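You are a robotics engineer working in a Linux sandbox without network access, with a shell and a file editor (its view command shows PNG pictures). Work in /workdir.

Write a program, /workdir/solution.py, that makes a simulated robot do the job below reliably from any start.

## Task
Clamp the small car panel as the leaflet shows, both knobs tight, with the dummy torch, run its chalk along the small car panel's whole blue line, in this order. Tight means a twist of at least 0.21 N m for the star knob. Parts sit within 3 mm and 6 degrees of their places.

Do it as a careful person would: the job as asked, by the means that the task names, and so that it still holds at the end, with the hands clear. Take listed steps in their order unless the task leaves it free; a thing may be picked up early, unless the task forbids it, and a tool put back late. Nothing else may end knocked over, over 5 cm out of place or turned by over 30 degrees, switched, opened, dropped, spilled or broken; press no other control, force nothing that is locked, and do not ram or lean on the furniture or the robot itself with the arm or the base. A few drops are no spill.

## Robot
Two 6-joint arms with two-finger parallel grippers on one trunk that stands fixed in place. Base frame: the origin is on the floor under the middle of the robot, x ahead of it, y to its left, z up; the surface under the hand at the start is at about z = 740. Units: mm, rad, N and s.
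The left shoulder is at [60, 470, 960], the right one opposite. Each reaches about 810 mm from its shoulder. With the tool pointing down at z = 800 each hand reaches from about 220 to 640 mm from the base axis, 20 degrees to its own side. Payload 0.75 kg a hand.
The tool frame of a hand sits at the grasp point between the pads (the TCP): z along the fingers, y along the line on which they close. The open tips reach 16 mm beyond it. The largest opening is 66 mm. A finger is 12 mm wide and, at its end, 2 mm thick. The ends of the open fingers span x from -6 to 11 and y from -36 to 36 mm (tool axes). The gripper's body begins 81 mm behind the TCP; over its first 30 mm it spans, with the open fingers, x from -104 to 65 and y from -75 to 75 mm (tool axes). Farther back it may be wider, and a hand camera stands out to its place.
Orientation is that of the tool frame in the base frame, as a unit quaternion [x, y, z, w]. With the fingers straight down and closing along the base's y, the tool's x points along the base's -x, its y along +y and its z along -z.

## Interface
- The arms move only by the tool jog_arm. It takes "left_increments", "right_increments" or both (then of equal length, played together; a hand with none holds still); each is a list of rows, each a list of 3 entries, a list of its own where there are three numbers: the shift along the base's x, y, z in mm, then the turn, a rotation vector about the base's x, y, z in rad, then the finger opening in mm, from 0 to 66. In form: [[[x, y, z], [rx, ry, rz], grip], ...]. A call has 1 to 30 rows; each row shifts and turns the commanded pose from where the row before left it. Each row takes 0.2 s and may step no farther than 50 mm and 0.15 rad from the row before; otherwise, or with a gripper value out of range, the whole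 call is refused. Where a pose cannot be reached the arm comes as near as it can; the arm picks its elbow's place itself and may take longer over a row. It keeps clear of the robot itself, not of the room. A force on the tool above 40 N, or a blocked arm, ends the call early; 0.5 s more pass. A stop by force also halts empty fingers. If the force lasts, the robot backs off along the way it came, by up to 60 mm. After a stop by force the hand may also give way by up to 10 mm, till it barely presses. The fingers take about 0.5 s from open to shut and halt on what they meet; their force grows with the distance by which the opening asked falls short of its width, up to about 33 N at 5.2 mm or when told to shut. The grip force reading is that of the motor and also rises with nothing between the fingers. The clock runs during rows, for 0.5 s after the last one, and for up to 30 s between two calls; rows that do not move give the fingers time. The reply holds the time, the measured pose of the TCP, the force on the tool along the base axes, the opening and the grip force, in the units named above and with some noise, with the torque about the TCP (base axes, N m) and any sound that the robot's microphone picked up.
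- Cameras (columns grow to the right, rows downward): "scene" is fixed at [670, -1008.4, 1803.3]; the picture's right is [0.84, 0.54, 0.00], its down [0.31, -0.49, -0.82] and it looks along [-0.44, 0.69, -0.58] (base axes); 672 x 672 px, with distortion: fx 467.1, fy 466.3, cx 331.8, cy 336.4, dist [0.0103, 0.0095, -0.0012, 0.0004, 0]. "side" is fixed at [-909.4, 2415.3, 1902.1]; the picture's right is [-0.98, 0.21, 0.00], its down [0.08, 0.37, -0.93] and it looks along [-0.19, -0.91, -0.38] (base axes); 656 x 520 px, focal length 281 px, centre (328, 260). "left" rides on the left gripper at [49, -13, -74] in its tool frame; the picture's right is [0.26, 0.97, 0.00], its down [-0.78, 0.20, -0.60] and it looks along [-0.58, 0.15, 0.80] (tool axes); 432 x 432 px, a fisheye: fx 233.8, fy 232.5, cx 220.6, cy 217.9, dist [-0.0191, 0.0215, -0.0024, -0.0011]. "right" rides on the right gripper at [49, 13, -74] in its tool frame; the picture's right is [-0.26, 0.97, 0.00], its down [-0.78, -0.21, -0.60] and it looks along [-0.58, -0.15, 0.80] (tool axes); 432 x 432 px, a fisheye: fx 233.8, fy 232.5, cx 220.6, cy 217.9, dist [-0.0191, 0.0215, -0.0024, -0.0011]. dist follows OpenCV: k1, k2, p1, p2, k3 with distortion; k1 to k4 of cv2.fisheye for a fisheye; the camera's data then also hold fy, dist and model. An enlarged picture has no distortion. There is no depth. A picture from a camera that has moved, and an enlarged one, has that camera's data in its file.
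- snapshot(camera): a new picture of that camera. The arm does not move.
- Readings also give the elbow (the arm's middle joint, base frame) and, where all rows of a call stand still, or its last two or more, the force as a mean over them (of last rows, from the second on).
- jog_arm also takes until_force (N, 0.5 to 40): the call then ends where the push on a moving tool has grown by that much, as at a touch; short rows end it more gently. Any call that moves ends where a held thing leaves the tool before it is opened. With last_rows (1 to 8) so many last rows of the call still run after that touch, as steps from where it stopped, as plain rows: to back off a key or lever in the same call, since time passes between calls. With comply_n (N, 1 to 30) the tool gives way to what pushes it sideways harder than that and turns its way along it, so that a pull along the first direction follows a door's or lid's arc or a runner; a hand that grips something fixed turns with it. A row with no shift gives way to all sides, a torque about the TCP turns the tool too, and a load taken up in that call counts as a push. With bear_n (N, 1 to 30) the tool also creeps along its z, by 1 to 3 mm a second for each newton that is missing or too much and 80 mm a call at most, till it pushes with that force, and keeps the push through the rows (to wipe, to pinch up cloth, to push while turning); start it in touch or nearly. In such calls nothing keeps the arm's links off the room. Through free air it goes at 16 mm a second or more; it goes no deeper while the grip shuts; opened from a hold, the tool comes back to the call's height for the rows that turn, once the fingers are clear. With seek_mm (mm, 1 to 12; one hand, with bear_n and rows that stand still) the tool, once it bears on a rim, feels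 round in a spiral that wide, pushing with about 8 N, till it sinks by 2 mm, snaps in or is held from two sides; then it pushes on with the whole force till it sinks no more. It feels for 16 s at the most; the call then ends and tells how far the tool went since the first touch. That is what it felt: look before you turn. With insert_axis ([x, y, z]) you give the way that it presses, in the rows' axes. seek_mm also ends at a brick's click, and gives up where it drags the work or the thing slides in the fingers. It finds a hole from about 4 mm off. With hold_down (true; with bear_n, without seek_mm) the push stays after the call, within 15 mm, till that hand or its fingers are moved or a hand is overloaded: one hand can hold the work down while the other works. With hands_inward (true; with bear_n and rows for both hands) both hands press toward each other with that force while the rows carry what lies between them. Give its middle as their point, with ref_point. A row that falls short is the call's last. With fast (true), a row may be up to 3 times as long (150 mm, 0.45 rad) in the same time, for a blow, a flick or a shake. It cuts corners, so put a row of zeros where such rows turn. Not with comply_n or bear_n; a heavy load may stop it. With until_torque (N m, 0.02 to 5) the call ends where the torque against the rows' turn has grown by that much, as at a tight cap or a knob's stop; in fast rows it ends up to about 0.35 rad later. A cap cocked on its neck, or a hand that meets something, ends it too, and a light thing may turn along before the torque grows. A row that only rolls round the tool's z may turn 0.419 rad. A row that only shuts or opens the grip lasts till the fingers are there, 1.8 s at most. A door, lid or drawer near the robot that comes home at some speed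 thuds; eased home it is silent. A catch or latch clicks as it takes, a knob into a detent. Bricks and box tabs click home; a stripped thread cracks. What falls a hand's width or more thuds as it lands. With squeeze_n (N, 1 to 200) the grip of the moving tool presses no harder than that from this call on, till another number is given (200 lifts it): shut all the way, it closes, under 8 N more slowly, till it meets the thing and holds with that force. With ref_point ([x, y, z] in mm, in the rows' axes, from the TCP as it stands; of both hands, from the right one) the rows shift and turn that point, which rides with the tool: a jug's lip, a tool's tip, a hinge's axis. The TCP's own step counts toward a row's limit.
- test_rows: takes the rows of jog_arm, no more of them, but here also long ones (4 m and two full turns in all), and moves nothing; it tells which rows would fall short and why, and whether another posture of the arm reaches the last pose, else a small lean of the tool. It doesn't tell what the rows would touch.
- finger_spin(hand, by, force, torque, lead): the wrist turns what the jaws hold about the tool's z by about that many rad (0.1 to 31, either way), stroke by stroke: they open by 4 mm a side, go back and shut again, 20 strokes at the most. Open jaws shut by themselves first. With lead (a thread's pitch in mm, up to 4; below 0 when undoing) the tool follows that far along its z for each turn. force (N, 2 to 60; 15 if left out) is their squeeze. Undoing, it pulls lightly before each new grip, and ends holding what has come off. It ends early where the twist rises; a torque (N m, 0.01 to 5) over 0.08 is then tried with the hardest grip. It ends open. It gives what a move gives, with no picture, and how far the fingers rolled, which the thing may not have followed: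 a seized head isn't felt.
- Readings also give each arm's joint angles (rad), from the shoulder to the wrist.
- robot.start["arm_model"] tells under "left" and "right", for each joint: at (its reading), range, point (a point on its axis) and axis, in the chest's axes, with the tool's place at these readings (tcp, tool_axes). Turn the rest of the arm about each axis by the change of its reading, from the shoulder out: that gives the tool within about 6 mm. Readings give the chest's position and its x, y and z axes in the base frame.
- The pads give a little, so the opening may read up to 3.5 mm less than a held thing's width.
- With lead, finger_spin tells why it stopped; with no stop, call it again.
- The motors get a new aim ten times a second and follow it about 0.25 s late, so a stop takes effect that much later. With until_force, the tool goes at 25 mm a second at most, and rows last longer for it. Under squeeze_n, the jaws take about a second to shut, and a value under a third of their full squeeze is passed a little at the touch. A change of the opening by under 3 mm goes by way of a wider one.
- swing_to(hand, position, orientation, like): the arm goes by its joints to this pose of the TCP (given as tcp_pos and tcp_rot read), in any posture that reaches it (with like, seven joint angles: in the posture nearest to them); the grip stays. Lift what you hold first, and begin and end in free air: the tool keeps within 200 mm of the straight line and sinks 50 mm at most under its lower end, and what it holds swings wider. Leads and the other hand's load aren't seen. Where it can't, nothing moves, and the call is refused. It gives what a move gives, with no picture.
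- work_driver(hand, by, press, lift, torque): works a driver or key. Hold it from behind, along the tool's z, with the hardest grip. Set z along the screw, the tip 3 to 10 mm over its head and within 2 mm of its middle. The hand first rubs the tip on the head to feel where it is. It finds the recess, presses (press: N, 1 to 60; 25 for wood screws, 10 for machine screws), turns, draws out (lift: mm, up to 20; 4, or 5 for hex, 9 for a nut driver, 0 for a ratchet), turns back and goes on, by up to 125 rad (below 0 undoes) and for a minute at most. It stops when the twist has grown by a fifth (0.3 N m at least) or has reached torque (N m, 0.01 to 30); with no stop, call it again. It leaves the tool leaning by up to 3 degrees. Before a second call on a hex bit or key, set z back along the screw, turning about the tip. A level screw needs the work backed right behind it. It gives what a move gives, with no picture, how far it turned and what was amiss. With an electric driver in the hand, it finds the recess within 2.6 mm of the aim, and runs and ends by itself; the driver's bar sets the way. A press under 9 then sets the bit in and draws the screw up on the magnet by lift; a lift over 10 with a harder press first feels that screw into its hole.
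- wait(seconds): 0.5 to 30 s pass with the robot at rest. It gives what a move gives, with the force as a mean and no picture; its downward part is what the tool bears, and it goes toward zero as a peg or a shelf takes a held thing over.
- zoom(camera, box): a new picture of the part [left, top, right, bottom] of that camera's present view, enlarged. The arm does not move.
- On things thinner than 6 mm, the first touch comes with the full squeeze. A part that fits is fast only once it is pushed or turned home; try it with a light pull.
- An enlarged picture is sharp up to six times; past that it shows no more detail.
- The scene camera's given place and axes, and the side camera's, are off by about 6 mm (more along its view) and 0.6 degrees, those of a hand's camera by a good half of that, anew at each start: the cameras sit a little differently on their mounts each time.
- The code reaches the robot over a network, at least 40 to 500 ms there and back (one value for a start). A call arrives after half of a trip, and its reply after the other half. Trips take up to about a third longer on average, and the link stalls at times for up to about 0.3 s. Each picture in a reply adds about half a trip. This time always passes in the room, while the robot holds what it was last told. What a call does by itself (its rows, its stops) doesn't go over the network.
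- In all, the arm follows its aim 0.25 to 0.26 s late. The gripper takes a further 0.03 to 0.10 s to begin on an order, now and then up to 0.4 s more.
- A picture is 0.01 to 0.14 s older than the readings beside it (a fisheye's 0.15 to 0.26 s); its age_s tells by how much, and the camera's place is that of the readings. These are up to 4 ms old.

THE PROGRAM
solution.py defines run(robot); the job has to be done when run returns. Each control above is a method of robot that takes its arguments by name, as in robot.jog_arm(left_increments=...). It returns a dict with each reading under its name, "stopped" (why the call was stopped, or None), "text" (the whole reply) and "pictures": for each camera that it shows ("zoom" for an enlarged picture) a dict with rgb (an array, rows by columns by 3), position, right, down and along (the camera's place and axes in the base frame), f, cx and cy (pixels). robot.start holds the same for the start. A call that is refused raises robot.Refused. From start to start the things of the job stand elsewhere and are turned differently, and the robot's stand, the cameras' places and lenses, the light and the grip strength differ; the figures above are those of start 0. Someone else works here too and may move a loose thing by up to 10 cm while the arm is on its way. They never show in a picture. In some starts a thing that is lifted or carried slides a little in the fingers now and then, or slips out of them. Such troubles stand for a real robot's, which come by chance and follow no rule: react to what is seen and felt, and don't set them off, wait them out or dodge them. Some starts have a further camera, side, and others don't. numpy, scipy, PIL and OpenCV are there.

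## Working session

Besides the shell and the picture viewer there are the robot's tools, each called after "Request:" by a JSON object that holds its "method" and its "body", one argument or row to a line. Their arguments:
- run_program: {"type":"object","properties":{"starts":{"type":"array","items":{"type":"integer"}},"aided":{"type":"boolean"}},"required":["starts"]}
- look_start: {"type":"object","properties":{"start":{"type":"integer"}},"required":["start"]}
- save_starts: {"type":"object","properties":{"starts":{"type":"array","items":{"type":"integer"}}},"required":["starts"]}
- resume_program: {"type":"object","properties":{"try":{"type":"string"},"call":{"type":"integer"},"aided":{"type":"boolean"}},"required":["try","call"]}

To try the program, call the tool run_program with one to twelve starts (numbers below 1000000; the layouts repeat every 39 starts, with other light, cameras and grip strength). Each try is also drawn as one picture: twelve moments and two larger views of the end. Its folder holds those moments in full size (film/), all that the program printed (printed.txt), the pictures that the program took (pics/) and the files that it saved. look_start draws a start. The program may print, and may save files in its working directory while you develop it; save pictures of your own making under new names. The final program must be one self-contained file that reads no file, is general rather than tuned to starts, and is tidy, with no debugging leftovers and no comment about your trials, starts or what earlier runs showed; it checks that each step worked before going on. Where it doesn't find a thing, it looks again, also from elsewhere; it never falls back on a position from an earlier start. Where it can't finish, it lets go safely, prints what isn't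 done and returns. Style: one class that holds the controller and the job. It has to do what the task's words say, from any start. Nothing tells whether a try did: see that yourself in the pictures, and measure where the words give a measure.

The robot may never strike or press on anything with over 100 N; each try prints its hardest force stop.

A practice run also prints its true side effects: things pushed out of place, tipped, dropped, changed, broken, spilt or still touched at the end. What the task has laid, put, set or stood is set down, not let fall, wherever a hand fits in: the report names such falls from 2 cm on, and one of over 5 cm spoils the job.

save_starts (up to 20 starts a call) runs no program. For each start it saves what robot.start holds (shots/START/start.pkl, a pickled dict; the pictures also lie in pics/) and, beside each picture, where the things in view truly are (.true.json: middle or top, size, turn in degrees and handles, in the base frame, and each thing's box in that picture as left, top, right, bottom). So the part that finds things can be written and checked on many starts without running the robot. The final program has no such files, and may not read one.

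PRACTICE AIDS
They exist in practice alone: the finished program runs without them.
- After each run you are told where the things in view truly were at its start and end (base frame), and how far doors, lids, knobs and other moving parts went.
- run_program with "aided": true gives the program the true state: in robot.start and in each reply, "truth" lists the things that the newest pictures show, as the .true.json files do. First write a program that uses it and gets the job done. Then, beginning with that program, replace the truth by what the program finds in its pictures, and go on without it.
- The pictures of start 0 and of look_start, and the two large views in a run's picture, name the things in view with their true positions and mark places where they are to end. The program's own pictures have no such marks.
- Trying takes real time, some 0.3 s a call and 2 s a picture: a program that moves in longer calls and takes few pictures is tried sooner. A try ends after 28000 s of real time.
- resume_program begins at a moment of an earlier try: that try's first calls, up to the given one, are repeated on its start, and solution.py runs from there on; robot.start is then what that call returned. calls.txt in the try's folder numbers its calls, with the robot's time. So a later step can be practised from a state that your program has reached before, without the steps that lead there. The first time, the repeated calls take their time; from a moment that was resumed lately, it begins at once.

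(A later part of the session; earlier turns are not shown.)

```bash
cd /workdir && ls && wc -l src/* && cat src/90_hands.py
```

```text
build.sh
dev
pics
release.sh
runs
shots
solution.py
src
src_031
src_035
src_036
src_037
src_038
start0
tmp
tools
   212 src/1_geom.py
   317 src/2_shapes.py
   153 src/3_vision.py
   129 src/4_maps.py
   130 src/5_motion.py
    84 src/6_calib.py
   208 src/7_find.py
   189 src/8_plan.py
   573 src/90_hands.py
    79 src/92_knob.py
    96 src/93_chalk.py
    40 src/94_work.py
  2210 total
    # ------------------------------------------------------------ going about

    def travel(self, arm, goal):
        """Take a hand to a pose, with the other arm out of its way."""
        for _ in range(3):
            for other in self.arms:
                if other.jolted or other is not arm and not other.parked:
                    self.park(other)
            arm.parked, arm.bias = False, np.zeros(3)
            trouble = self.follow(arm, self.route(arm, goal), 35 if arm.held is None else 25, rests=2)
            if not trouble:
                return
        self.failures.append(goal)
        raise LookupError(f'the {arm.name} arm was stopped on its way: {trouble}')

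    def park(self, arm):
        self.follow(arm, self.route(arm, self.rest_pose(arm)))
        self.swing(arm, self.rest_pose(arm))
        arm.parked = True

    def look_at(self, arm, point, height, tilt, side=0.0, roll=0.0):
        """A picture of a point on the bench, taken with the hand at a height over it."""
        for tilt in np.arange(tilt, 1.1, 0.05):
            pose = facing(arm, [*point[:2], self.table], tilt, side, roll)
            pose = pose @ shift(z=height / pose[2, 2])
            if norm(wrist(arm, pose)) < 585:
                break
        arm.grip = OPEN
        self.travel(arm, within_reach(arm, pose))
        return self.picture(arm)

    def sweep(self, arm, roll=0.0):
        return [self.look_at(arm, [x, y * arm.side], 225, tilt, roll=roll) for x, y, tilt in
                ((340, 480, 0), (580, 500, 0.3), (580, 240, 0.3), (500, 30, 0.35), (340, 0, 0.2), (340, 240, 0.1))]

    def survey(self):
        """Look over the bench, learn how the arms and their cameras truly stand, and find the parts."""
        pictures, self.jig = [], None
        for arm in self.arms:
            self.swing(arm, self.rest_pose(arm))
            arm.parked = True
        for arm in self.arms:
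            views, tips = self.sweep(arm), []
            for opening in (24, 45, OPEN):
                self.set_grip(arm, opening)
                tips.append(self.picture(arm, [*(views[0].centre - [95, 107]), *(views[0].centre + [95, 83])]))
            self.find_mount(arm, views + tips)
            for roll in (0, 1.2, -1.2):
                if self.jig is None:
                    views += self.sweep(arm, roll) if roll else []
                    self.find_jig([self.register(view) for view in views])
            if self.jig is None:
                raise RuntimeError('the trim jig is nowhere to be seen')
            for angles in ((0.45, -0.3, -2.2), (0.6, 0.35, -1.1), (0.45, 0, 0), (0.6, -0.35, 1.1), (0.45, 0.3, 2.2)):
                views.append(self.look_at(arm, self.jig[:3, 3], 205, *angles))
            pictures += views
            self.calibrate(pictures, (0, np.pi) if arm is self.arms[0] else (0,))
            self.learn_colours(arm, [self.register(view) for view in views[-5:]])
        self.calibrate(pictures)
        self.map_ground([self.register(picture) for picture in pictures])
        self.take_stock(pictures, PARTS)
        self.surveyed, self.clue = True, None

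    # ------------------------------------------------------------ fine moves

    def pressure(self, arm):
        """The upward force on a hand, and how far the hand stands above its commanded place."""
        return np.array([self.reading(arm, 'ft_force')[Z], self.read_tool(arm)[Z, 3] - arm.command[Z, 3]])

    def hover(self, arm, pose, point, tolerance, play=0.2 * np.eye(3)):
        """Go to a pose nearby till a point of the hand is in line.

        Each correction backs the motors off and comes in again, so that friction holds the joints as on the way down.
        """
        aim = within_reach(arm, tipped(arm, pose, point, play))
        way = gap(self.tool(arm), aim)
        if np.abs(inverse(arm, aim) - inverse(arm, self.tool(arm))).max() > 2:
            raise LookupError(f'the {arm.name} wrist would have to turn over')
        if norm(way * [1, 1, 1, 200, 200, 200]) > 8:
            marks = shift(z=[max(-way[Z] - 8, 3), 3]) @ aim
            self.follow(arm, [motor_joints(arm, within_reach(arm, mark)) for mark in marks], 15)
        sense = np.sign(motor_joints(arm, shift(z=-14) @ aim) - motor_joints(arm, aim))
        sense[0] = 1
        for count in range(7):
            if self.readings['stopped']:
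                self.back_off(arm, f'the {arm.name} hand was stopped')
            joints = motor_joints(arm, tipped(arm, shift(*arm.bias) @ aim, point, play, REACH + 2))
            self.send(arm, [forward(arm, joints + lead(joints, share * sense, self.load(arm)))
                            for share in (-1.6, -1.6, -0.1, 0.87)])
            arm.sense = sense
            miss = apply(pose, point) - apply(self.tool(arm), point)
            self.trace('  hover', miss @ self.bearings(arm), arm.bias @ self.bearings(arm), gap(self.tool(arm), pose)[3:] * 57)  #DBG
            if norm(miss * [1, 1, 0.15]) < tolerance + 0.06 * count:
                return
            arm.bias = np.clip(arm.bias + miss * max(0.9 - 0.3 * count, 0.4), -9, 9)

    def bearings(self, arm):  #DBG
        return turn(Z, inverse(arm, self.tool(arm))[0])[:3, :3]  #DBG

    def rise(self, arm, height, pace=8.0):
        self.follow(arm, [motor_joints(arm, within_reach(arm, shift(z=z) @ self.tool(arm), REACH + 6))
                          for z in np.linspace(0, height, int(height / pace) + 2)[1:]], rests=2)

    @staticmethod
    def steer(arm, point, move):
        """The command that moves a point of the hand down by the arm, and sideways by the frictionless wrist."""
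        centre, start = apply(arm.command, [[0, 0, -HAND], point])
        swing = np.array([-move[Y], move[X], 0]) / min(start[Z] - centre[Z], -80)
        command = shift(*centre) @ twist(np.r_[0, 0, 0, swing]) @ shift(*-centre) @ arm.command
        return shift(z=min(start[Z] + move[Z] - apply(command, point)[Z], 0)) @ command

    def lower(self, arm, point, goal, step, guided=0.0, firmness=1.0):
        """Steer a point of the hand down to a goal, or till something holds it up.

        Over the last, guided, millimetres it is left to find its own way, and a wiggle is tried against friction.
        """
        axes = turn(Z, inverse(arm, self.tool(arm))[0])
        free, stuck = [self.pressure(arm)], np.inf
        for _ in range(40):
            miss = goal - apply(self.tool(arm), point)
            force, lag = (self.pressure(arm) - np.median(free, 0)) / firmness
            self.trace('  lower', miss @ self.bearings(arm), np.r_[force, lag], self.reading(arm, 'ft_force') @ self.bearings(arm))  #DBG
            rest = -miss[Z]
            sideways = np.clip(0.85 * miss[:2], -2, 2) * (rest > guided)
            commands = [self.steer(arm, point, np.r_[sideways, -min(step, rest)])]
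            if force > 3 and lag > 1.5 or lag > 7:
                if not 7 < rest < min(guided, stuck - 1.5):
                    return
                stuck, commands = rest, shift(*apply(axes, WIGGLE).T) @ arm.command
            elif force < 1.5 and lag < 2.5:
                free.append(self.pressure(arm))
            if rest < 0.7 or self.send(arm, commands):
                return

    # ------------------------------------------------------------ taking things

    def lose(self, thing, point, words):
        """Forget where a thing is, note where to look for it, and raise LookupError."""
        self.things = [other for other in self.things if other is not thing]
        self.clue = point
        raise LookupError(f'the {thing.kind} {words}')

    def mind_load(self, arm):
        if arm.held is not None and self.reading(arm, 'width') < 0.55 * HOLDS[arm.held.kind].width:
            thing, arm.held = arm.held, None
            self.lose(thing, apply(self.tool(arm), PINCH[:3, 3]), 'left the fingers')

    def follow_clue(self, kind):
        """Look for a missing part in the seats near the clue, then round the clue."""
        point, self.clue, pictures = self.clue, None, []
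        arm = min(self.arms, key=lambda arm: norm(point - arm.shoulder) + 150 * arm.parked)
        for seat in self.free_seats(kind) if SEATS[kind].place else ():
            thing = self.new_thing(kind, self.jig @ seat, seat)
            if self.missing(kind) and norm(thing.pose[:2, 3] - point[:2]) < 75 and self.inspect(arm, thing):
                self.things.append(thing)
        for angles in ((0.1, 0, 0), (0.3, 0.3, 1.3), (0.3, -0.3, -1.3)):
            if self.missing(kind):
                self.clue = None
                pictures.append(self.look_at(arm, point, 190, *angles))
                self.take_stock(pictures, [kind])

    def recover(self, kind):
        """Find the missing parts of a kind, by the clues and by looking all over the bench."""
        sweeps = [(arm, roll) for roll in (0.9, -0.9) for arm in sorted(self.arms, key=lambda arm: arm.parked)]
        for sweep in [None, *sweeps]:
            if sweep and self.missing(kind):
                self.take_stock(self.sweep(*sweep), [kind])
            for _ in range(2):
                if self.clue is not None and self.missing(kind):
                    self.follow_clue(kind)
            self.clue = None
        if self.missing(kind):
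            raise RuntimeError(f'a {kind} is nowhere to be seen')

    def locate(self, arm, thing, reach):
        """Look at a loose thing from close by and correct its pose. Raises LookupError if it is not there."""
        form = SHAPES[thing.kind]
        self.pause()
        picture = self.picture(arm)
        screens = self.screens(picture, self.middle(thing), thing)
        sight = self.spot(picture, thing, reach, 0.4 * reach / form.radius, screens)
        self.show('locate', [picture], form, sight, screens)  #DBG
        if form.radius < 50:
            zoom = self.close_up(picture, apply(sight.pose, form.middle), form.radius + 8)
            doubt = looseness(thing, [2, 2, 0.3], 2.5 if leans(thing) else 0.6)
            sight = fit([picture, zoom], form, sight.pose, doubt, (1.5, 1, 0.6, 0.35), screens)
            self.show('locate', [zoom], form, sight, screens)  #DBG
        self.trace('locate', thing.kind, round(sight.score, 2), gap(thing.pose, sight.pose) * [1, 1, 1, 57, 57, 57])  #DBG
        if sight.score < 0.45:
            self.lose(thing, self.middle(thing), 'is not where it was')
        thing.pose = sight.pose
        for swap in (RAIL_TWIN, turn(Z, np.pi)) if thing.kind == 'rail' and thing.seat is None else ():
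            twin = self.new_thing('rail', sight.pose @ swap)
            rival = self.spot(picture, twin, 3, 0, screens)
            if rival.score > 0.6 and rival.found * rival.score > 1.1 * sight.found * sight.score:
                thing.pose, thing.stance = rival.pose, twin.stance
                raise LookupError('the rail lies the other way round')

    def straddle(self, plan):
        """Bring the open fingers round a thing. Gives the point on it where they should meet."""
        arm, thing = plan.arm, plan.thing
        pinch = apply(plan.take, PINCH[:3, 3])
        tips = apply(thing.pose @ plan.take, hand_balls(gape(thing.kind))[:, :3])
        overlap = apply(thing.pose, SHAPES[thing.kind].corners)[:, Z].max() - tips[:, Z].min()
        arm.grip = gape(thing.kind)
        self.travel(arm, within_reach(arm, shift(z=overlap + 37) @ settled(thing) @ plan.take))
        self.locate(arm, thing, 12)
        for _ in range(3):
            self.hover(arm, shift(z=overlap + 7) @ settled(thing) @ plan.take, PINCH[:3, 3], 1.8)
            self.locate(arm, thing, 4)
            goal = apply(thing.pose, pinch)
            if norm((goal - apply(self.tool(arm), PINCH[:3, 3]))[:2]) < 3:
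                break
        self.misses += 1
        self.lower(arm, PINCH[:3, 3], goal, 4)
        if apply(self.tool(arm), PINCH[:3, 3])[Z] - goal[Z] > min(overlap - 1, 6):
            self.back_off(arm, f'the fingers were held up beside the {thing.kind}')
        return goal

    def back_off(self, arm, words):
        """Note a hand's pose as one to avoid, rise from it, and raise LookupError."""
        self.failures.append(self.tool(arm))
        self.rise(arm, 30, 5)
        raise LookupError(words)

    def grasp(self, plan):
        arm, thing = plan.arm, plan.thing
        if np.isinf(plan.cost):
            raise RuntimeError(f'no hand can do what is needed with the {thing.kind}')
        if hasattr(plan, 'goal'): self.trace('== plan', plan.thing.kind, plan.arm.name, round(plan.cost, 1), 'tilt', round(np.degrees(-np.arcsin(plan.hold[2, 0]))), (untwist(plan.take @ inv(plan.hold))[3:] * 57).round().tolist(), plan.thing.pose[:3, 3], plan.thing.stance, plan.goal[:3, 3], plan.direct)  #DBG
        goal = self.straddle(plan)
        self.set_grip(arm, 0)
        if self.reading(arm, 'width') > HOLDS[thing.kind].width + 2:
            self.set_grip(arm, gape(thing.kind))
            self.back_off(arm, f'the fingers shut on more than the {thing.kind}')
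        offset = apply(inv(self.tool(arm) @ PINCH), goal) * [1, 0, 1]
        arm.held, arm.in_hand = thing, shift(*offset) @ inv(plan.hold)
        arm.taken = arm.in_hand
        self.trace('gripped', self.reading(arm, 'width'), apply(inv(self.tool(arm) @ PINCH), goal))  #DBG

    def pick(self, plan):
        self.grasp(plan)
        self.rise(plan.arm, 75 if plan.thing.kind == 'torch' else 20, 6)
        self.check_hold(plan.arm, [self.picture(plan.arm)])
        self.misses = 0

    def point_at(self, thing, poke, look):
        """Hold the shut fingertips over the start of a poke at a thing. Gives that point, corrected by a look."""
        if np.isinf(poke.cost):
            raise RuntimeError(f'no finger can get at the {thing.kind}')
        poke.arm.grip, point = 0, apply(inv(thing.pose) @ poke.pose, PINCH[:3, 3])
        self.travel(poke.arm, within_reach(poke.arm, shift(z=45) @ poke.pose))
        look()
        point = apply(thing.pose, point)
        above = shift(*point - apply(poke.pose, PINCH[:3, 3]) + [0, 0, 12]) @ poke.pose
        self.hover(poke.arm, above, PINCH[:3, 3], 1.5)
        return point

    def drag(self, thing):
        """If a hand can, press its shut fingers on a thing, draw that clear and raise LookupError to find it anew."""
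        line = np.linspace(self.middle(thing), self.middle(thing) + [0, 0, 70], 71)
        top = line[np.argmax(distance_to(SHAPES[thing.kind], thing.pose, line) > 4)]
        poke = self.plan_poke(thing, top, top + self.way_out(thing))
        if poke.cost > 25:
            return
        arm, self.misses = poke.arm, self.misses - 2
< truncated lines 297-343 >
...           best = max(best, (worth, tool), key=lambda option: option[0])
        return best[1]

    def sight_guide(self, arm, guide, mouth):
        """Where the held part's guide truly is: roughly by the whole jig, then by itself in a close-up."""
        pictures = [self.picture(arm)]
        screens = [(SHAPES[arm.held.kind], self.tool(arm) @ arm.in_hand), *self.solids()[1:]]
        doubt = spread([4, 4, 0.7], 0.008, inv(self.jig) @ mouth)
        jig = max((fit(pictures, SHAPES['jig'], self.jig, doubt, np.geomspace(blur, 0.6, 6), screens)
                   for blur in (8, 3)), key=lambda one: one.score)
        prior = mouth  #DBG
        if jig.score > 0.55:
            mouth = upright(jig.pose @ inv(self.jig) @ mouth)
        if guide.radius < 100:
            pictures.append(self.close_up(pictures[0], mouth[:3, 3], max(32, 0.8 * guide.radius)))
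        self.check_hold(arm, pictures)
        screens = self.guide_screens(arm, self.tool(arm), mouth)
        moves = shift(*grid(*[np.linspace(-1, 1, 25) * (2.5 if jig.score > 0.55 else 6)] * 2))
        guess = mouth @ moves[rate(pictures[-1], guide, mouth, moves, screens).argmax()]
        sight = fit(pictures[-1:], guide, guess, spread([1, 1, 0.5], [1e-4, 1e-4, 0.005]), (0.7, 0.5, 0.3), screens)
        self.show('seat', pictures, guide, sight, screens)  #DBG
        self.trace('guide', round(sight.score, 2), int(sight.found), untwist(inv(mouth) @ sight.pose)[:3], 'jig', round(jig.score, 2), untwist(inv(prior) @ mouth)[:3])  #DBG
        return sight.pose if sight.score > 0.48 else mouth

    def let_go(self, arm):
        thing, arm.held, self.misses = arm.held, None, 0
        thing.pose = self.tool(arm) @ arm.in_hand
        thing.stance = stance_of(thing.kind, thing.pose)
        self.set_grip(arm, gape(thing.kind))
        self.rise(arm, 45)

    def set_down(self, arm, pose):
        """Put the held thing on a free place."""
        thing, middle = arm.held, SHAPES[arm.held.kind].middle
        thing.seat = None
        self.travel(arm, within_reach(arm, shift(z=22) @ pose @ inv(arm.in_hand)))
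        self.check_hold(arm, [self.picture(arm)])
        self.hover(arm, shift(z=9) @ pose @ inv(arm.in_hand), apply(arm.in_hand, middle), 4)
        self.lower(arm, apply(arm.in_hand, middle), apply(pose, middle) - [0, 0, 4], 3, 7)
        self.let_go(arm)
        rest = PARTS[thing.kind].stances[thing.stance].rest
        place = upright(thing.pose @ inv(rest))
        thing.pose = shift(z=self.ground[cell_of(place[:2, 3])] - place[Z, 3]) @ place @ rest

    def put_aside(self, arm):
        """Set the held thing down on the handiest free place, as near level as the hand can hold it."""
        thing = arm.held
        numbers = {1} if thing.kind == 'torch' else {0, thing.stance}
        places = np.concatenate([self.free_places(thing, number).reshape(-1, 4, 4) for number in numbers])
        slip = untwist(inv(PINCH) @ arm.in_hand @ inv(arm.taken) @ PINCH)
        for share in np.linspace(1, 0, 5):
            hold = inv(PINCH @ twist(share * slip) @ inv(PINCH) @ arm.taken)
            costs = self.effort(arm, thing, places, hold[None], 30)
            if np.isfinite(costs).any():
                return self.set_down(arm, places[costs.argmin()] @ hold @ arm.in_hand)
        self.set_down(arm, settled(thing) @ inv(arm.taken) @ arm.in_hand)

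    def approach(self, arm, home):
        """Carry the held part to its guide. Gives its home, corrected by what is seen there."""
        fitting = SEATS[arm.held.kind]
        mouth = self.jig @ shift(*apply(inv(self.jig) @ home, [0, fitting.hole, fitting.entry]))
        above = shift(z=fitting.entry + 20) @ home @ inv(arm.in_hand)
        above = within_reach(arm, tipped(arm, above, arm.in_hand[:3, 3], self.jig[:3, :3] * fitting.tip))
        if fitting.guide is None:
            self.travel(arm, above)
            self.check_hold(arm, [self.picture(arm)])
            return home
        self.travel(arm, self.vantage(arm, above, fitting.guide, mouth))
        return self.sight_guide(arm, fitting.guide, mouth) @ inv(mouth) @ home

    def measure(self, arm, home):
        """How high the held part's hole, its origin and its lowest corner stand over their home."""
        self.check_hold(arm, [self.picture(arm)])
        kind, miss = arm.held.kind, inv(home) @ self.tool(arm) @ arm.in_hand
        self.trace('inserted', kind, apply(miss, [0, SEATS[kind].hole, 0]) - [0, SEATS[kind].hole, 0], untwist(miss)[3:] * 57, 'entry', round(SEATS[kind].entry, 1))  #DBG
        return apply(miss, [0, SEATS[kind].hole, 0])[Z], miss[Z, 3], apply(miss, SHAPES[kind].corners)[:, Z].min()

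    def line_up(self, arm, aim, height, tolerance):
        """Hold a part at a height over an aim, tilted against the way it would swing and jam. Gives its hole."""
        fitting, grip = SEATS[arm.held.kind], apply(inv(arm.in_hand), PINCH[:3, 3])[Y]
        moment = 2.7 * (fitting.hole - grip) + self.load(arm) * grip
        pose = shift(z=height) @ aim @ shift(y=fitting.hole) @ turn(X, -np.clip(moment / 2500, -0.035, 0.035))
        hole = arm.in_hand @ shift(y=fitting.hole)
        self.hover(arm, pose @ inv(hole), hole[:3, 3], tolerance, 2 * self.jig[:3, :3] * fitting.tip)
        return hole[:3, 3]

    def enter(self, arm, home):
        """Peck round its guide till the held part goes on. Raises LookupError if it will not."""
        fitting = SEATS[arm.held.kind]
        ray = (self.tool(arm) @ arm.mount - home @ shift(y=fitting.hole))[:2, 3]
        for aim in shift(*apply(turn(Z, np.arctan2(ray[Y], ray[X])), level(PECKS, 0)).T) @ home:
            hole = self.line_up(arm, aim, fitting.entry + 6, 1.6)
            self.lower(arm, hole, apply(aim, [0, fitting.hole, fitting.entry - 6]), 1.5, 5)
            if self.measure(arm, home)[0] < fitting.entry - 3.2:
                return
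            if lean(inv(arm.taken) @ arm.in_hand) > 0.35:
                break
        self.failures.append(home @ inv(arm.in_hand))
        self.back_off(arm, f'the {arm.held.kind} would not go on')

    def slide(self, arm, home, entry):
        """Slide the held part down a guide so high as far as it will go, easing it when it jams, and let go."""
        fitting = SEATS[arm.held.kind]
        hole = apply(arm.in_hand, [0, fitting.hole, 0])
        inward = np.sign(apply(inv(arm.in_hand), PINCH[:3, 3])[Y] / 2 - fitting.hole)
        for easing in [*EASINGS, None]:
            self.lower(arm, hole, apply(home, [0, fitting.hole, -4]), 4, entry + 4)
            height, origin, lowest = self.measure(arm, home)
            if height > entry - 2:
                self.back_off(arm, f'the {arm.held.kind} came off its guide')
            if max(height, origin) < fitting.slide or lowest < 2 or easing is None:
                return self.let_go(arm)
            hole = self.line_up(arm, home @ shift(easing[X], easing[Y] * inward), height + 3, np.inf)

    def insert(self, arm, goal, height=0.0):
        """Put the held part on its guide and bring it down to a goal, which lies at a height over its home."""
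        home = self.approach(arm, shift(z=-height) @ goal)
        self.enter(arm, home)
        self.slide(arm, shift(z=height) @ home, SEATS[arm.held.kind].entry - height)

    def seen_seated(self, picture, thing):
        """Whether a picture shows a part in its seat or hanging on its stud. If so, its pose is corrected."""
        form, seat = PIN_HEAD if thing.kind == 'pin' else SHAPES[thing.kind], self.pose_of(thing)
        screens = self.screens(picture, self.middle(thing), thing)
        if form.radius < 30:
            picture = self.close_up(picture, apply(seat, form.middle), 30)
        moves = hangs(thing.kind)
        moves = shift(*grid(*[np.linspace(-5, 5, 11 if len(moves) > 6 else 21)] * 2))[:, None] @ moves
        moves = moves.reshape(-1, 4, 4)
        rates = [rate(picture, form, seat, some, screens) for some in np.array_split(moves, len(moves) // 9000 + 1)]
        guess = seat @ moves[np.concatenate(rates).argmax()]
        sight = fit([picture], form, guess, spread([1.5, 1.5, 0.5], 0.02), (1.5, 1, 0.5, 0.3), screens)
        self.show('part', [picture], form, sight, screens)  #DBG
        self.trace('inspect', thing.kind, round(sight.score, 2), gap(seat, sight.pose) * [1, 1, 1, 57, 57, 57])  #DBG
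        hole = shift(y=SEATS[thing.kind].hole)
        if sight.score < 0.48 or lean(inv(guess) @ sight.pose) > 0.06 + 0.1 * (abs(heading(inv(seat) @ guess)) > 0.1):
            return False
        if norm(gap(seat @ hole, sight.pose @ hole)[:2]) > 6.5:
            return False
        thing.pose = sight.pose
        return True

    def inspect(self, arm, thing):
        """Whether a part is seen in its seat or hanging on its stud, from here or from elsewhere."""
        place = self.pose_of(thing)[:3, 3]
        return self.seen_seated(self.picture(arm), thing) or any(
            self.seen_seated(self.look_at(arm, place, 130, 0.2, roll=roll), thing) for roll in (1.2, -1.2))

    def fetch(self, thing, targets):
        """Take up a loose part so that it can be put at a target, if need be by way of places where it is held anew."""
        if PARTS[thing.kind].stances[thing.stance].better is None:
            self.drag(thing)
        for _ in range(5):
            plan = self.plan(thing, targets)
            if plan.cramp + 13 * self.misses > 25:
                self.drag(thing)
            self.pick(plan)
            if plan.direct:
                return plan
            self.set_down(plan.arm, plan.goal)
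        raise RuntimeError(f'no hand can bring the {thing.kind} to its place')

    def lay_out(self, kind):
        """Move the parts of a kind to handier places if they could hardly be fetched once the jig is built up."""
        self.recover(kind)
        for pair in self.assign(kind):
            if pair.cost < 12:
                break
            stops = self.free_places(pair.thing, 0, 15)
            stops = stops[~self.footprints(self.solids()[:1], 0)[cell_of(stops[:, 0, :2, 3])]]
            onward = pair.later.onward(pair.thing, stops, pair.targets)
            least = onward.min(initial=np.inf)
            places = stops[onward < least + 2].reshape(-1, 4, 4)
            if len(places) and self.plan(pair.thing, places).cost + least + 5 < pair.cost:
                self.trace('== lay out', kind, round(pair.cost, 1), round(least, 1), len(places))  #DBG
                plan = self.fetch(pair.thing, places)
                self.set_down(plan.arm, plan.goal)

    def askew(self, thing):
        return heading(inv(self.pose_of(thing)) @ thing.pose)

    def swing_in(self, thing):
        """Push a part that lies askew on its stud sideways, step by step, till it is seen to be in line."""
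        form, hole, sense = SHAPES[thing.kind], SEATS[thing.kind].hole, np.sign(self.askew(thing))
        (half, _, top), pokes = form.corners.max(0), []
        for y in (0.8 * form.corners[:, Y].min(), hole + 33):
            side = -sense * np.sign(y - hole)
            start = apply(thing.pose, [side * (half + 11), y, top - 6])
            end = apply(thing.pose @ hanging(thing.kind, 0, -self.askew(thing)), [side * half, y, top - 6])
            pokes.append((self.plan_poke(thing, start, end), abs(y - hole)))
        poke, lever = min(pokes, key=lambda option: option[0].cost - option[1] / 100)
        arm = poke.arm
        self.trace('== swing in', thing.kind, arm.name, round(poke.cost, 1), lever, poke.move, poke.pose[:3, 2] * 10)  #DBG
        start = self.point_at(thing, poke, lambda: self.seen_seated(self.picture(arm), thing))
        self.lower(arm, PINCH[:3, 3], start, 3)
        way, gone = poke.move / norm(poke.move), 0
        while gone < norm(poke.move) + 8 and sense * self.askew(thing) > IN_LINE[thing.kind] / 3:
            gone += np.clip(0.6 * lever * sense * self.askew(thing), 0.7, 4)
            miss = start + gone * way - apply(self.tool(arm), PINCH[:3, 3])
            self.trace('  push', round(gone, 1), miss, self.reading(arm, 'ft_force'))  #DBG
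            if norm(miss[:2]) > 9 or self.send(arm, [self.steer(arm, PINCH[:3, 3], miss)]):
                break
            self.seen_seated(self.picture(arm), thing)
        self.send(arm, [self.steer(arm, PINCH[:3, 3], -8 * way)])
        return arm

    def press_down(self, thing):
        """Press a fingertip on a part beside its stud, where that keeps it from jamming, till it stops sinking."""
        top = SHAPES[thing.kind].corners[:, Z].max()
        points = level(circle(0, SEATS[thing.kind].hole, 11, 8)[1:4], top + 4)
        poke = min((self.plan_poke(thing, apply(thing.pose, point), apply(self.pose_of(thing), point))
                    for point in points), key=lambda option: option.cost)
        self.trace('== press down', thing.kind, poke.arm.name, round(poke.cost, 1), apply(inv(thing.pose) @ poke.pose, PINCH[:3, 3]), poke.move, poke.pose[:3, 2] * 10)  #DBG
        start = self.point_at(thing, poke, lambda: self.seen_seated(self.picture(poke.arm), thing))
        self.lower(poke.arm, PINCH[:3, 3], start + [0, 0, poke.move[Z] - 5], 3, firmness=2.5)
        return poke.arm

    def reseat(self, thing):
        """Take a part that hangs over its seat, and slide it down."""
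        plan = self.plan(thing, self.pose_of(thing)[None])
        self.grasp(plan)
        home = upright(thing.pose)
        home[Z, 3] = self.pose_of(thing)[Z, 3]
        self.line_up(plan.arm, home, self.measure(plan.arm, home)[0] + 3, np.inf)
        self.slide(plan.arm, home, SEATS[thing.kind].entry)
        return plan.arm

    def bring_home(self, thing):
        """Get a part that hangs over its seat all the way down. Raises LookupError if it stays up."""
        for _ in range(6):
            if not self.is_up(thing):
                return
            if thing.kind in IN_LINE:
                arm = self.swing_in(thing) if abs(self.askew(thing)) > IN_LINE[thing.kind] else self.press_down(thing)
                self.rise(arm, 55)
            else:
                arm = self.reseat(thing)
            self.confirm(arm, thing)
        raise LookupError(f'the {thing.kind} hangs over its seat')

    def confirm(self, arm, thing):
        if not self.inspect(arm, thing):
            self.lose(thing, self.middle(thing), 'is not in its seat')

    def mount(self, kind):
        """Put the parts of a kind in their seats on the jig."""
        self.recover(kind)
        for thing in self.known(kind):
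            if thing.seat is not None:
                self.bring_home(thing)
        while self.free_seats(kind):
            pair = self.assign(kind)[0]
            plan = self.fetch(pair.thing, pair.targets)
            self.insert(plan.arm, upright(plan.goal), pair.perch)
            plan.thing.seat = pair.seat if pair.perch else upright(inv(self.jig) @ plan.goal)
            self.confirm(plan.arm, plan.thing)
            self.bring_home(plan.thing)

    def show(self, *data):  #DBG
        pass  #DBG
  #DBG
```

```bash
cd /workdir && sed -n 294,346p src/90_hands.py && cat src/8_plan.py
```

```text
    def guide_screens(self, arm, tool, mouth):
        """What may hide the guide of the held part: that part, and the things that stand higher."""
        return [(SHAPES[arm.held.kind], tool @ arm.in_hand)] + [
            (form, pose) for form, pose in self.solids()[1:] if apply(pose, form.corners)[:, Z].max() > mouth[Z, 3] + 5]

    def vantage(self, arm, pose, guide, mouth):
        """A pose near a given one from which the held part's guide shows best, and steeply."""
        best = 0, within_reach(arm, shift(z=25) @ pose)
        for radius, angle, height in zip(*grid((15, 30, 50), around(12), (0, 25))):
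            tool = shift(radius * np.cos(angle), radius * np.sin(angle), height) @ pose
            if np.isinf(strain(arm, tool)) or self.gaps(arm, tool[None], self.hand(arm), self.table).min() < 8:
                continue
            view = Bag(**{**vars(arm.sample), 'pose': tool @ arm.mount,
                          'screens': [(finger_shape(self.reading(arm, 'width')), tool)]})
            screens = self.guide_screens(arm, tool, mouth)
            shown = min(len(visible(view, guide, mouth @ shift(*miss), screens).points) for miss in circle(0, 0, 4, 3))
            ray = view.pose[:3, 3] - mouth[:3, 3]
            worth = shown * ray[Z] / norm(ray) / (150 + radius + 2 * height)
            best = max(best, (worth, tool), key=lambda option: option[0])
        return best[1]

    def sight_guide(self, arm, guide, mouth):
        """Where the held part's guide truly is: roughly by the whole jig, then by itself in a close-up."""
        pictures = [self.picture(arm)]
        screens = [(SHAPES[arm.held.kind], self.tool(arm) @ arm.in_hand), *self.solids()[1:]]
        doubt = spread([4, 4, 0.7], 0.008, inv(self.jig) @ mouth)
        jig = max((fit(pictures, SHAPES['jig'], self.jig, doubt, np.geomspace(blur, 0.6, 6), screens)
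                   for blur in (8, 3)), key=lambda one: one.score)
        prior = mouth  #DBG
        if jig.score > 0.55:
            mouth = upright(jig.pose @ inv(self.jig) @ mouth)
        if guide.radius < 100:
            pictures.append(self.close_up(pictures[0], mouth[:3, 3], max(32, 0.8 * guide.radius)))
        self.check_hold(arm, pictures)
        screens = self.guide_screens(arm, self.tool(arm), mouth)
        moves = shift(*grid(*[np.linspace(-1, 1, 25) * (2.5 if jig.score > 0.55 else 6)] * 2))
        guess = mouth @ moves[rate(pictures[-1], guide, mouth, moves, screens).argmax()]
        sight = fit(pictures[-1:], guide, guess, spread([1, 1, 0.5], [1e-4, 1e-4, 0.005]), (0.7, 0.5, 0.3), screens)
        self.show('seat', pictures, guide, sight, screens)  #DBG
        self.trace('guide', round(sight.score, 2), int(sight.found), untwist(inv(mouth) @ sight.pose)[:3], 'jig', round(jig.score, 2), untwist(inv(prior) @ mouth)[:3])  #DBG
        return sight.pose if sight.score > 0.48 else mouth

    def let_go(self, arm):
        thing, arm.held, self.misses = arm.held, None, 0
        thing.pose = self.tool(arm) @ arm.in_hand
        thing.stance = stance_of(thing.kind, thing.pose)
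        self.set_grip(arm, gape(thing.kind))
        self.rise(arm, 45)

    def set_down(self, arm, pose):
        """Put the held thing on a free place."""
        thing, middle = arm.held, SHAPES[arm.held.kind].middle
    # ------------------------------------------------------------ planning

    @staticmethod
    def hand(arm):
        """Balls that cover a hand and what it holds."""
        if arm.held is None:
            return hand_balls(arm.grip)
        form = SHAPES[arm.held.kind]
        points = apply(arm.in_hand, np.vstack([form.edges[::10, 0], form.corners[::3]]))
        return np.vstack([hand_balls(HOLDS[arm.held.kind].width), np.c_[points, np.zeros(len(points))]])

    def gaps(self, arm, tools, balls, floor, ignored=None):
        """For tool poses, the arm's least gap to each known solid, to the beam, and to what rises above a floor."""
        points = np.concatenate([apply(tools, balls[:, :3]), forearm_points(arm, tools)], -2)
        radii = np.r_[balls[:, 3], 45, 45, 45]
        gaps = [(distance_to(form, pose, points) - radii).min(-1) for form, pose in self.solids(ignored)]
        levels = self.table + TERRACES
        terrace = np.hypot(self.room[cell_of(points)], np.maximum(points[..., 2:] - levels, 0)) - radii[:, None]
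        terrace = np.where(levels > np.reshape(floor, (-1, 1)) + 2.5, terrace.min(-2), 99)
        beam = norm(np.maximum((points - arm.shoulder)[..., ::2] - BEAM, 0), axis=-1) - radii
        return np.array(gaps + [beam.min(-1), terrace.min(-1)])

    def effort(self, arm, thing, poses, holds, rise, play=None, shut=False):
        """The cost of holding a thing at each pose in each way, tipped within a play, and of rising from there."""
        tools = poses[..., None, :, :] @ holds
        floor = np.broadcast_to(self.ground[cell_of(poses[..., :2, 3])][..., None], tools.shape[:-2])
        balls = hand_balls(0 if shut else gape(thing.kind))
        cost = np.where(tools[..., Z, Z] < -0.42, (tools[..., Z, X] + 0.3) ** 2 + 4 * tools[..., Z, Y] ** 2, np.inf)
        for tool in self.failures:
            cost += 3.0 * (norm((tools - tool) * [1, 1, 1, 0.02], axis=(-1, -2)) < 0.6)
        fine = np.isfinite(cost)
        if play is not None and fine.any():
            eased = tipped(arm, tools[fine], PINCH[:3, 3], play, REACH - 4)
            swings = Rotation.from_matrix((eased @ inv(tools[fine]))[:, :3, :3]).as_rotvec()
            cost[fine] += 4 * norm(swings @ inv(play).T, axis=1) ** 2
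            tools[fine] = eased
        cost[fine] += (strain(arm, tools[fine]) + strain(arm, shift(z=rise) @ tools[fine])) / 2
        fine = np.isfinite(cost)
        lowest = (apply(tools[fine], balls[:, :3])[..., Z] - balls[:, 3]).min(-1) - floor[fine]
        gaps = np.min([self.gaps(arm, shift(z=z) @ tools[fine], balls, floor[fine], thing) for z in (0, 20)], 0)
        cost[fine] += np.where(gaps < -12, np.inf, (np.maximum(5 - gaps, 0) / 3) ** 2 + 30 * (gaps < -5)).sum(0)
        cost[fine] += np.where(lowest < -1.5, np.inf, 2 * np.maximum(1 - lowest, 0))
        return cost

    def delivery(self, thing, targets, holds):
        """For each arm, the cost of putting a thing at each target with each hold."""
        seat = SEATS[thing.kind]
        play = self.jig[:3, :3] * seat.tip
        return 2 * np.array([self.effort(arm, thing, targets, holds, seat.entry + 12, play) for arm in self.arms])

    def stopover(self, thing, stops, holds, costs):
        """For each arm, the costs of its cheapest holds plus those of using them at some free places."""
        totals = np.full((2, *stops.shape[:2], len(holds)), np.inf)
        for arm, total, cost in zip(self.arms, totals, costs):
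            some = np.argsort(cost)[:min(np.isfinite(cost).sum(), 45)]
            total[..., some] = self.effort(arm, thing, stops, holds[some], 30) + cost[some]
        return totals + self.brink(stops[..., None, :2, 3])

    def brink(self, points):
        """The cost of leaving a thing at points near the bench's edge."""
        return (np.maximum(60 - depth(self.bench)[cell_of(points)], 0) / 20) ** 4

    def onward(self, thing, stops, targets):
        """The cost of bringing a thing from each of some free places to one of its targets."""
        (holds,), (extra,) = grips(thing.kind, False)
        return self.stopover(thing, stops, holds, self.delivery(thing, targets, holds).min(1) + extra).min((0, 2, 3))

    def plan(self, thing, targets, slanting=False):
        """Choose the arm, the hold and the goal for a thing: a target, or a free place on the way to one."""
        ways, extra = grips(thing.kind, slanting)
        holds, ways = ways[0], spins(thing.kind)[:, None, None] @ ways
        takes = np.array([self.effort(arm, thing, settled(thing), ways.reshape(-1, 4, 4), 30) for arm in self.arms])
        takes = (takes.reshape(2, -1, *extra.shape) + extra).reshape(2, -1, len(holds))
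        gives = self.delivery(thing, targets, holds)
        totals, goals = takes.min(1)[:, None] + gives, targets
        for number in {thing.stance, PARTS[thing.kind].stances[thing.stance].better} - {None}:
            if totals.min() <= takes.min() + gives.min() + RELAY_COST:
                break
            stops = self.free_places(thing, number)
            onward = self.onward(thing, stops, targets)[:, None, None] + RELAY_COST
            relayed = self.stopover(thing, stops, holds, takes.min(1)) + onward
            totals = np.concatenate([totals, relayed.reshape(2, -1, len(holds))], 1)
            goals = np.concatenate([goals, stops.reshape(-1, 4, 4)])
        if totals.min() > gives.min() + 6 and HOLDS[thing.kind].slant and not slanting:
            return self.plan(thing, targets, True)
        side, goal, hold = np.unravel_index(totals.argmin(), totals.shape)
        spin, way = np.unravel_index(takes[side, :, hold].argmin(), ways.shape[:2])
        return Bag(cost=totals.min(), cramp=takes.min(), thing=thing, arm=self.arms[side], take=ways[spin, way, hold],
                   hold=ways[spin, 0, hold], goal=goals[goal] @ holds[hold] @ inv(ways[spin, 0, hold]),
                   direct=goal < len(targets))

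    def foresee(self, thing, seat):
        """The job as it will stand if a part is the last of its kind to be mounted, and goes to a given seat."""
        later, kinds = copy(self), MOUNTED[:MOUNTED.index(thing.kind) + 1]
        later.things = [one for one in self.things if one is thing or one.seat is not None or one.kind not in kinds]
        later.things += [self.new_thing(kind, self.jig @ other, other) for kind in kinds
                         for other in self.free_seats(kind) if not np.array_equal(other, seat)]
        return later

    def pairing(self, thing, seat):
        """The targets and the cost for a part bound for a seat. If that is far, it may go on swung aside."""
        kind, later = thing.kind, self.foresee(thing, seat)
        pair = Bag(thing=thing, seat=seat, later=later, targets=self.jig @ seat @ spins(kind), perch=0)
        pair.cost = min(later.plan(thing, pair.targets).cost, 999)
        for swing, bother in SWINGS if kind in IN_LINE else ():
            targets = self.jig @ seat @ hanging(kind, perch(kind), [-swing, swing])
            cost = bother + later.plan(thing, targets).cost if bother < pair.cost else np.inf
            if cost < pair.cost:
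                pair.cost, pair.targets, pair.perch = cost, targets, perch(kind)
        return pair

    def assign(self, kind):
        """Pair the loose parts of a kind with the free seats at the least cost. The hardest pair comes first."""
        pairs = [self.pairing(thing, seat)
                 for thing in self.known(kind) if thing.seat is None for seat in self.free_seats(kind)]
        best = min(zip(pairs, pairs[::-1]), key=lambda both: both[0].cost + both[1].cost)
        return sorted(best, key=lambda pair: -pair.cost)[:len(pairs)]

    def elbow_room(self, thing, points):
        """How far points on the ground lie from the nearest rise, stud or other thing."""
        studs = [(Bag(corners=corners), self.jig) for corners in SHAPES['jig'].hulls[1:]]
        clear = (self.heights == self.ground) & ~self.footprints(self.solids(thing)[1:] + studs, 4)
        cells, terrace = cell_of(points), np.searchsorted(self.table + TERRACES, points[..., Z] + 2.5)
        return np.minimum(self.room[(*cells, terrace)], depth(clear)[cells])

    def free_places(self, thing, number, least=10):
        """Flat places with some room round them for a thing in a stance; for each, the poses that hold alike."""
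        way = PARTS[thing.kind].stances[number]
        turns = spins(thing.kind)[::12 if abs(way.rest[Z, Z]) < 0.9 else HOLDS[thing.kind].spins // 13 + 1]
        x, y, yaw = grid(np.arange(280, 660, 10), np.arange(-420, 420, 14), around(18)[:max(18 // len(turns), 1)])
        places = shift(x, y, self.ground[cell_of(np.c_[x, y])]) @ turn(Z, yaw)
        half = np.abs(apply(way.rest, SHAPES[thing.kind].corners)).max(0)
        area = np.column_stack(grid(*(np.linspace(-side, side, int(side / 7) + 2) for side in half[:2]), [0]))
        flat = depth(cv2.morphologyEx(self.ground, cv2.MORPH_GRADIENT, np.ones((3, 3))) == 0)
        margin = np.minimum(self.elbow_room(thing, apply(places, area)), flat[cell_of(apply(places, area / 2))]).min(1)
        margin = np.minimum(margin, depth(self.bench)[cell_of(np.c_[x, y])] - 24)
        order = np.argsort(-margin)[:(margin > least).sum()]
        zones = np.c_[x // 70, y // 70, yaw][order]
        return places[order][np.unique(zones, axis=0, return_index=True)[1], None] @ way.rest @ turns

    def way_out(self, thing):
        """The shift that rights a thing lying on its side, or else gives the fingers the most room round it."""
        if PARTS[thing.kind].stances[thing.stance].better is None:
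            return thing.pose[:3, Z] * [-30, -30, 0]
        moves = level(circle(0, 0, 28, 12), 0)
        poses = shift(*moves.T) @ settled(thing)
        ways = (spins(thing.kind)[:, None] @ grips(thing.kind, False)[0]).reshape(-1, 4, 4)
        cramps = np.min([self.effort(arm, thing, poses, ways, 30) for arm in self.arms], (0, 2))
        floor = self.ground[cell_of(self.middle(thing))]
        body = level(apply(thing.pose, SHAPES[thing.kind].edges[::4, 0])[:, :2], floor)
        room = np.minimum(self.elbow_room(thing, body + np.linspace(moves / 4, moves, 4)[:, :, None]), 25).mean((0, 2))
        return moves[np.argmin(np.minimum(cramps, 40) - 2 * room + 4 * self.brink(self.middle(thing) + moves))]

    def plan_poke(self, thing, start, end):
        """The arm and the pose with which shut fingertips go best from a point by a thing to another."""
        yaw, tilt, roll = grid(around(24), np.arange(0, 1.1, 0.1), around(8))
        ways = turn(Z, yaw) @ turn(Y, np.pi - tilt) @ turn(Z, roll) @ inv(PINCH)
        costs = np.array([np.maximum(self.effort(arm, None, shift(*start), ways, 30, shut=True),
                                     self.effort(arm, thing, shift(*end), ways, 30, shut=True))
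                          for arm in self.arms]) + 2 * tilt ** 2
        side, way = np.unravel_index(costs.argmin(), costs.shape)
        return Bag(cost=costs.min(), arm=self.arms[side], pose=shift(*start) @ ways[way], move=end - start)

    def route(self, arm, goal):
        """Joint readings that lead to a pose, as low as may be, over whatever stands between."""
        if self.room is None:
            return [motor_joints(arm, goal)]
        start = self.tool(arm)
        balls = self.hand(arm)
        options = []
        for inward, height in zip(*grid((0, 100, 200), np.arange(30, 330, 25))):
            corners = [shift(z=max(self.table + height - pose[Z, 3], least)) @ pose
                       for pose, least in ((start, 0), (goal, 12))]
            corners = [within_reach(arm, pose, max(min(norm(wrist(arm, pose)), REACH + 3) - inward, 260))
                       for pose in corners]
            joints = inverse(arm, np.array([start, *corners, goal]))
            marks = np.concatenate([forward(arm, np.linspace(a, b, count))
                                    for a, b, count in zip(joints, joints[1:], (10, 50, 10))])
            gaps = self.gaps(arm, marks, balls, self.table - 5).min(0)
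            travelled = np.r_[0, norm(np.diff(apply(marks, balls[:, :3])[..., :2], axis=0), axis=2).max(1).cumsum()]
            wanted = np.minimum(gaps[0] - 2 + 0.2 * travelled, gaps[-1] - 2 + 0.2 * (travelled[-1] - travelled))
            lack = max((np.minimum(wanted, 25) - gaps).max(), 0)
            options.append((lack + 0.02 * (height + inward), [*corners, goal]))
            if lack == 0:
                break
        best = min(options, key=lambda option: option[0])
        self.trace('route', round(best[0], 1), len(options), *[p[:3, 3].round() for p in best[1]])  #DBG
        return [motor_joints(arm, pose) for pose in best[1]]
```

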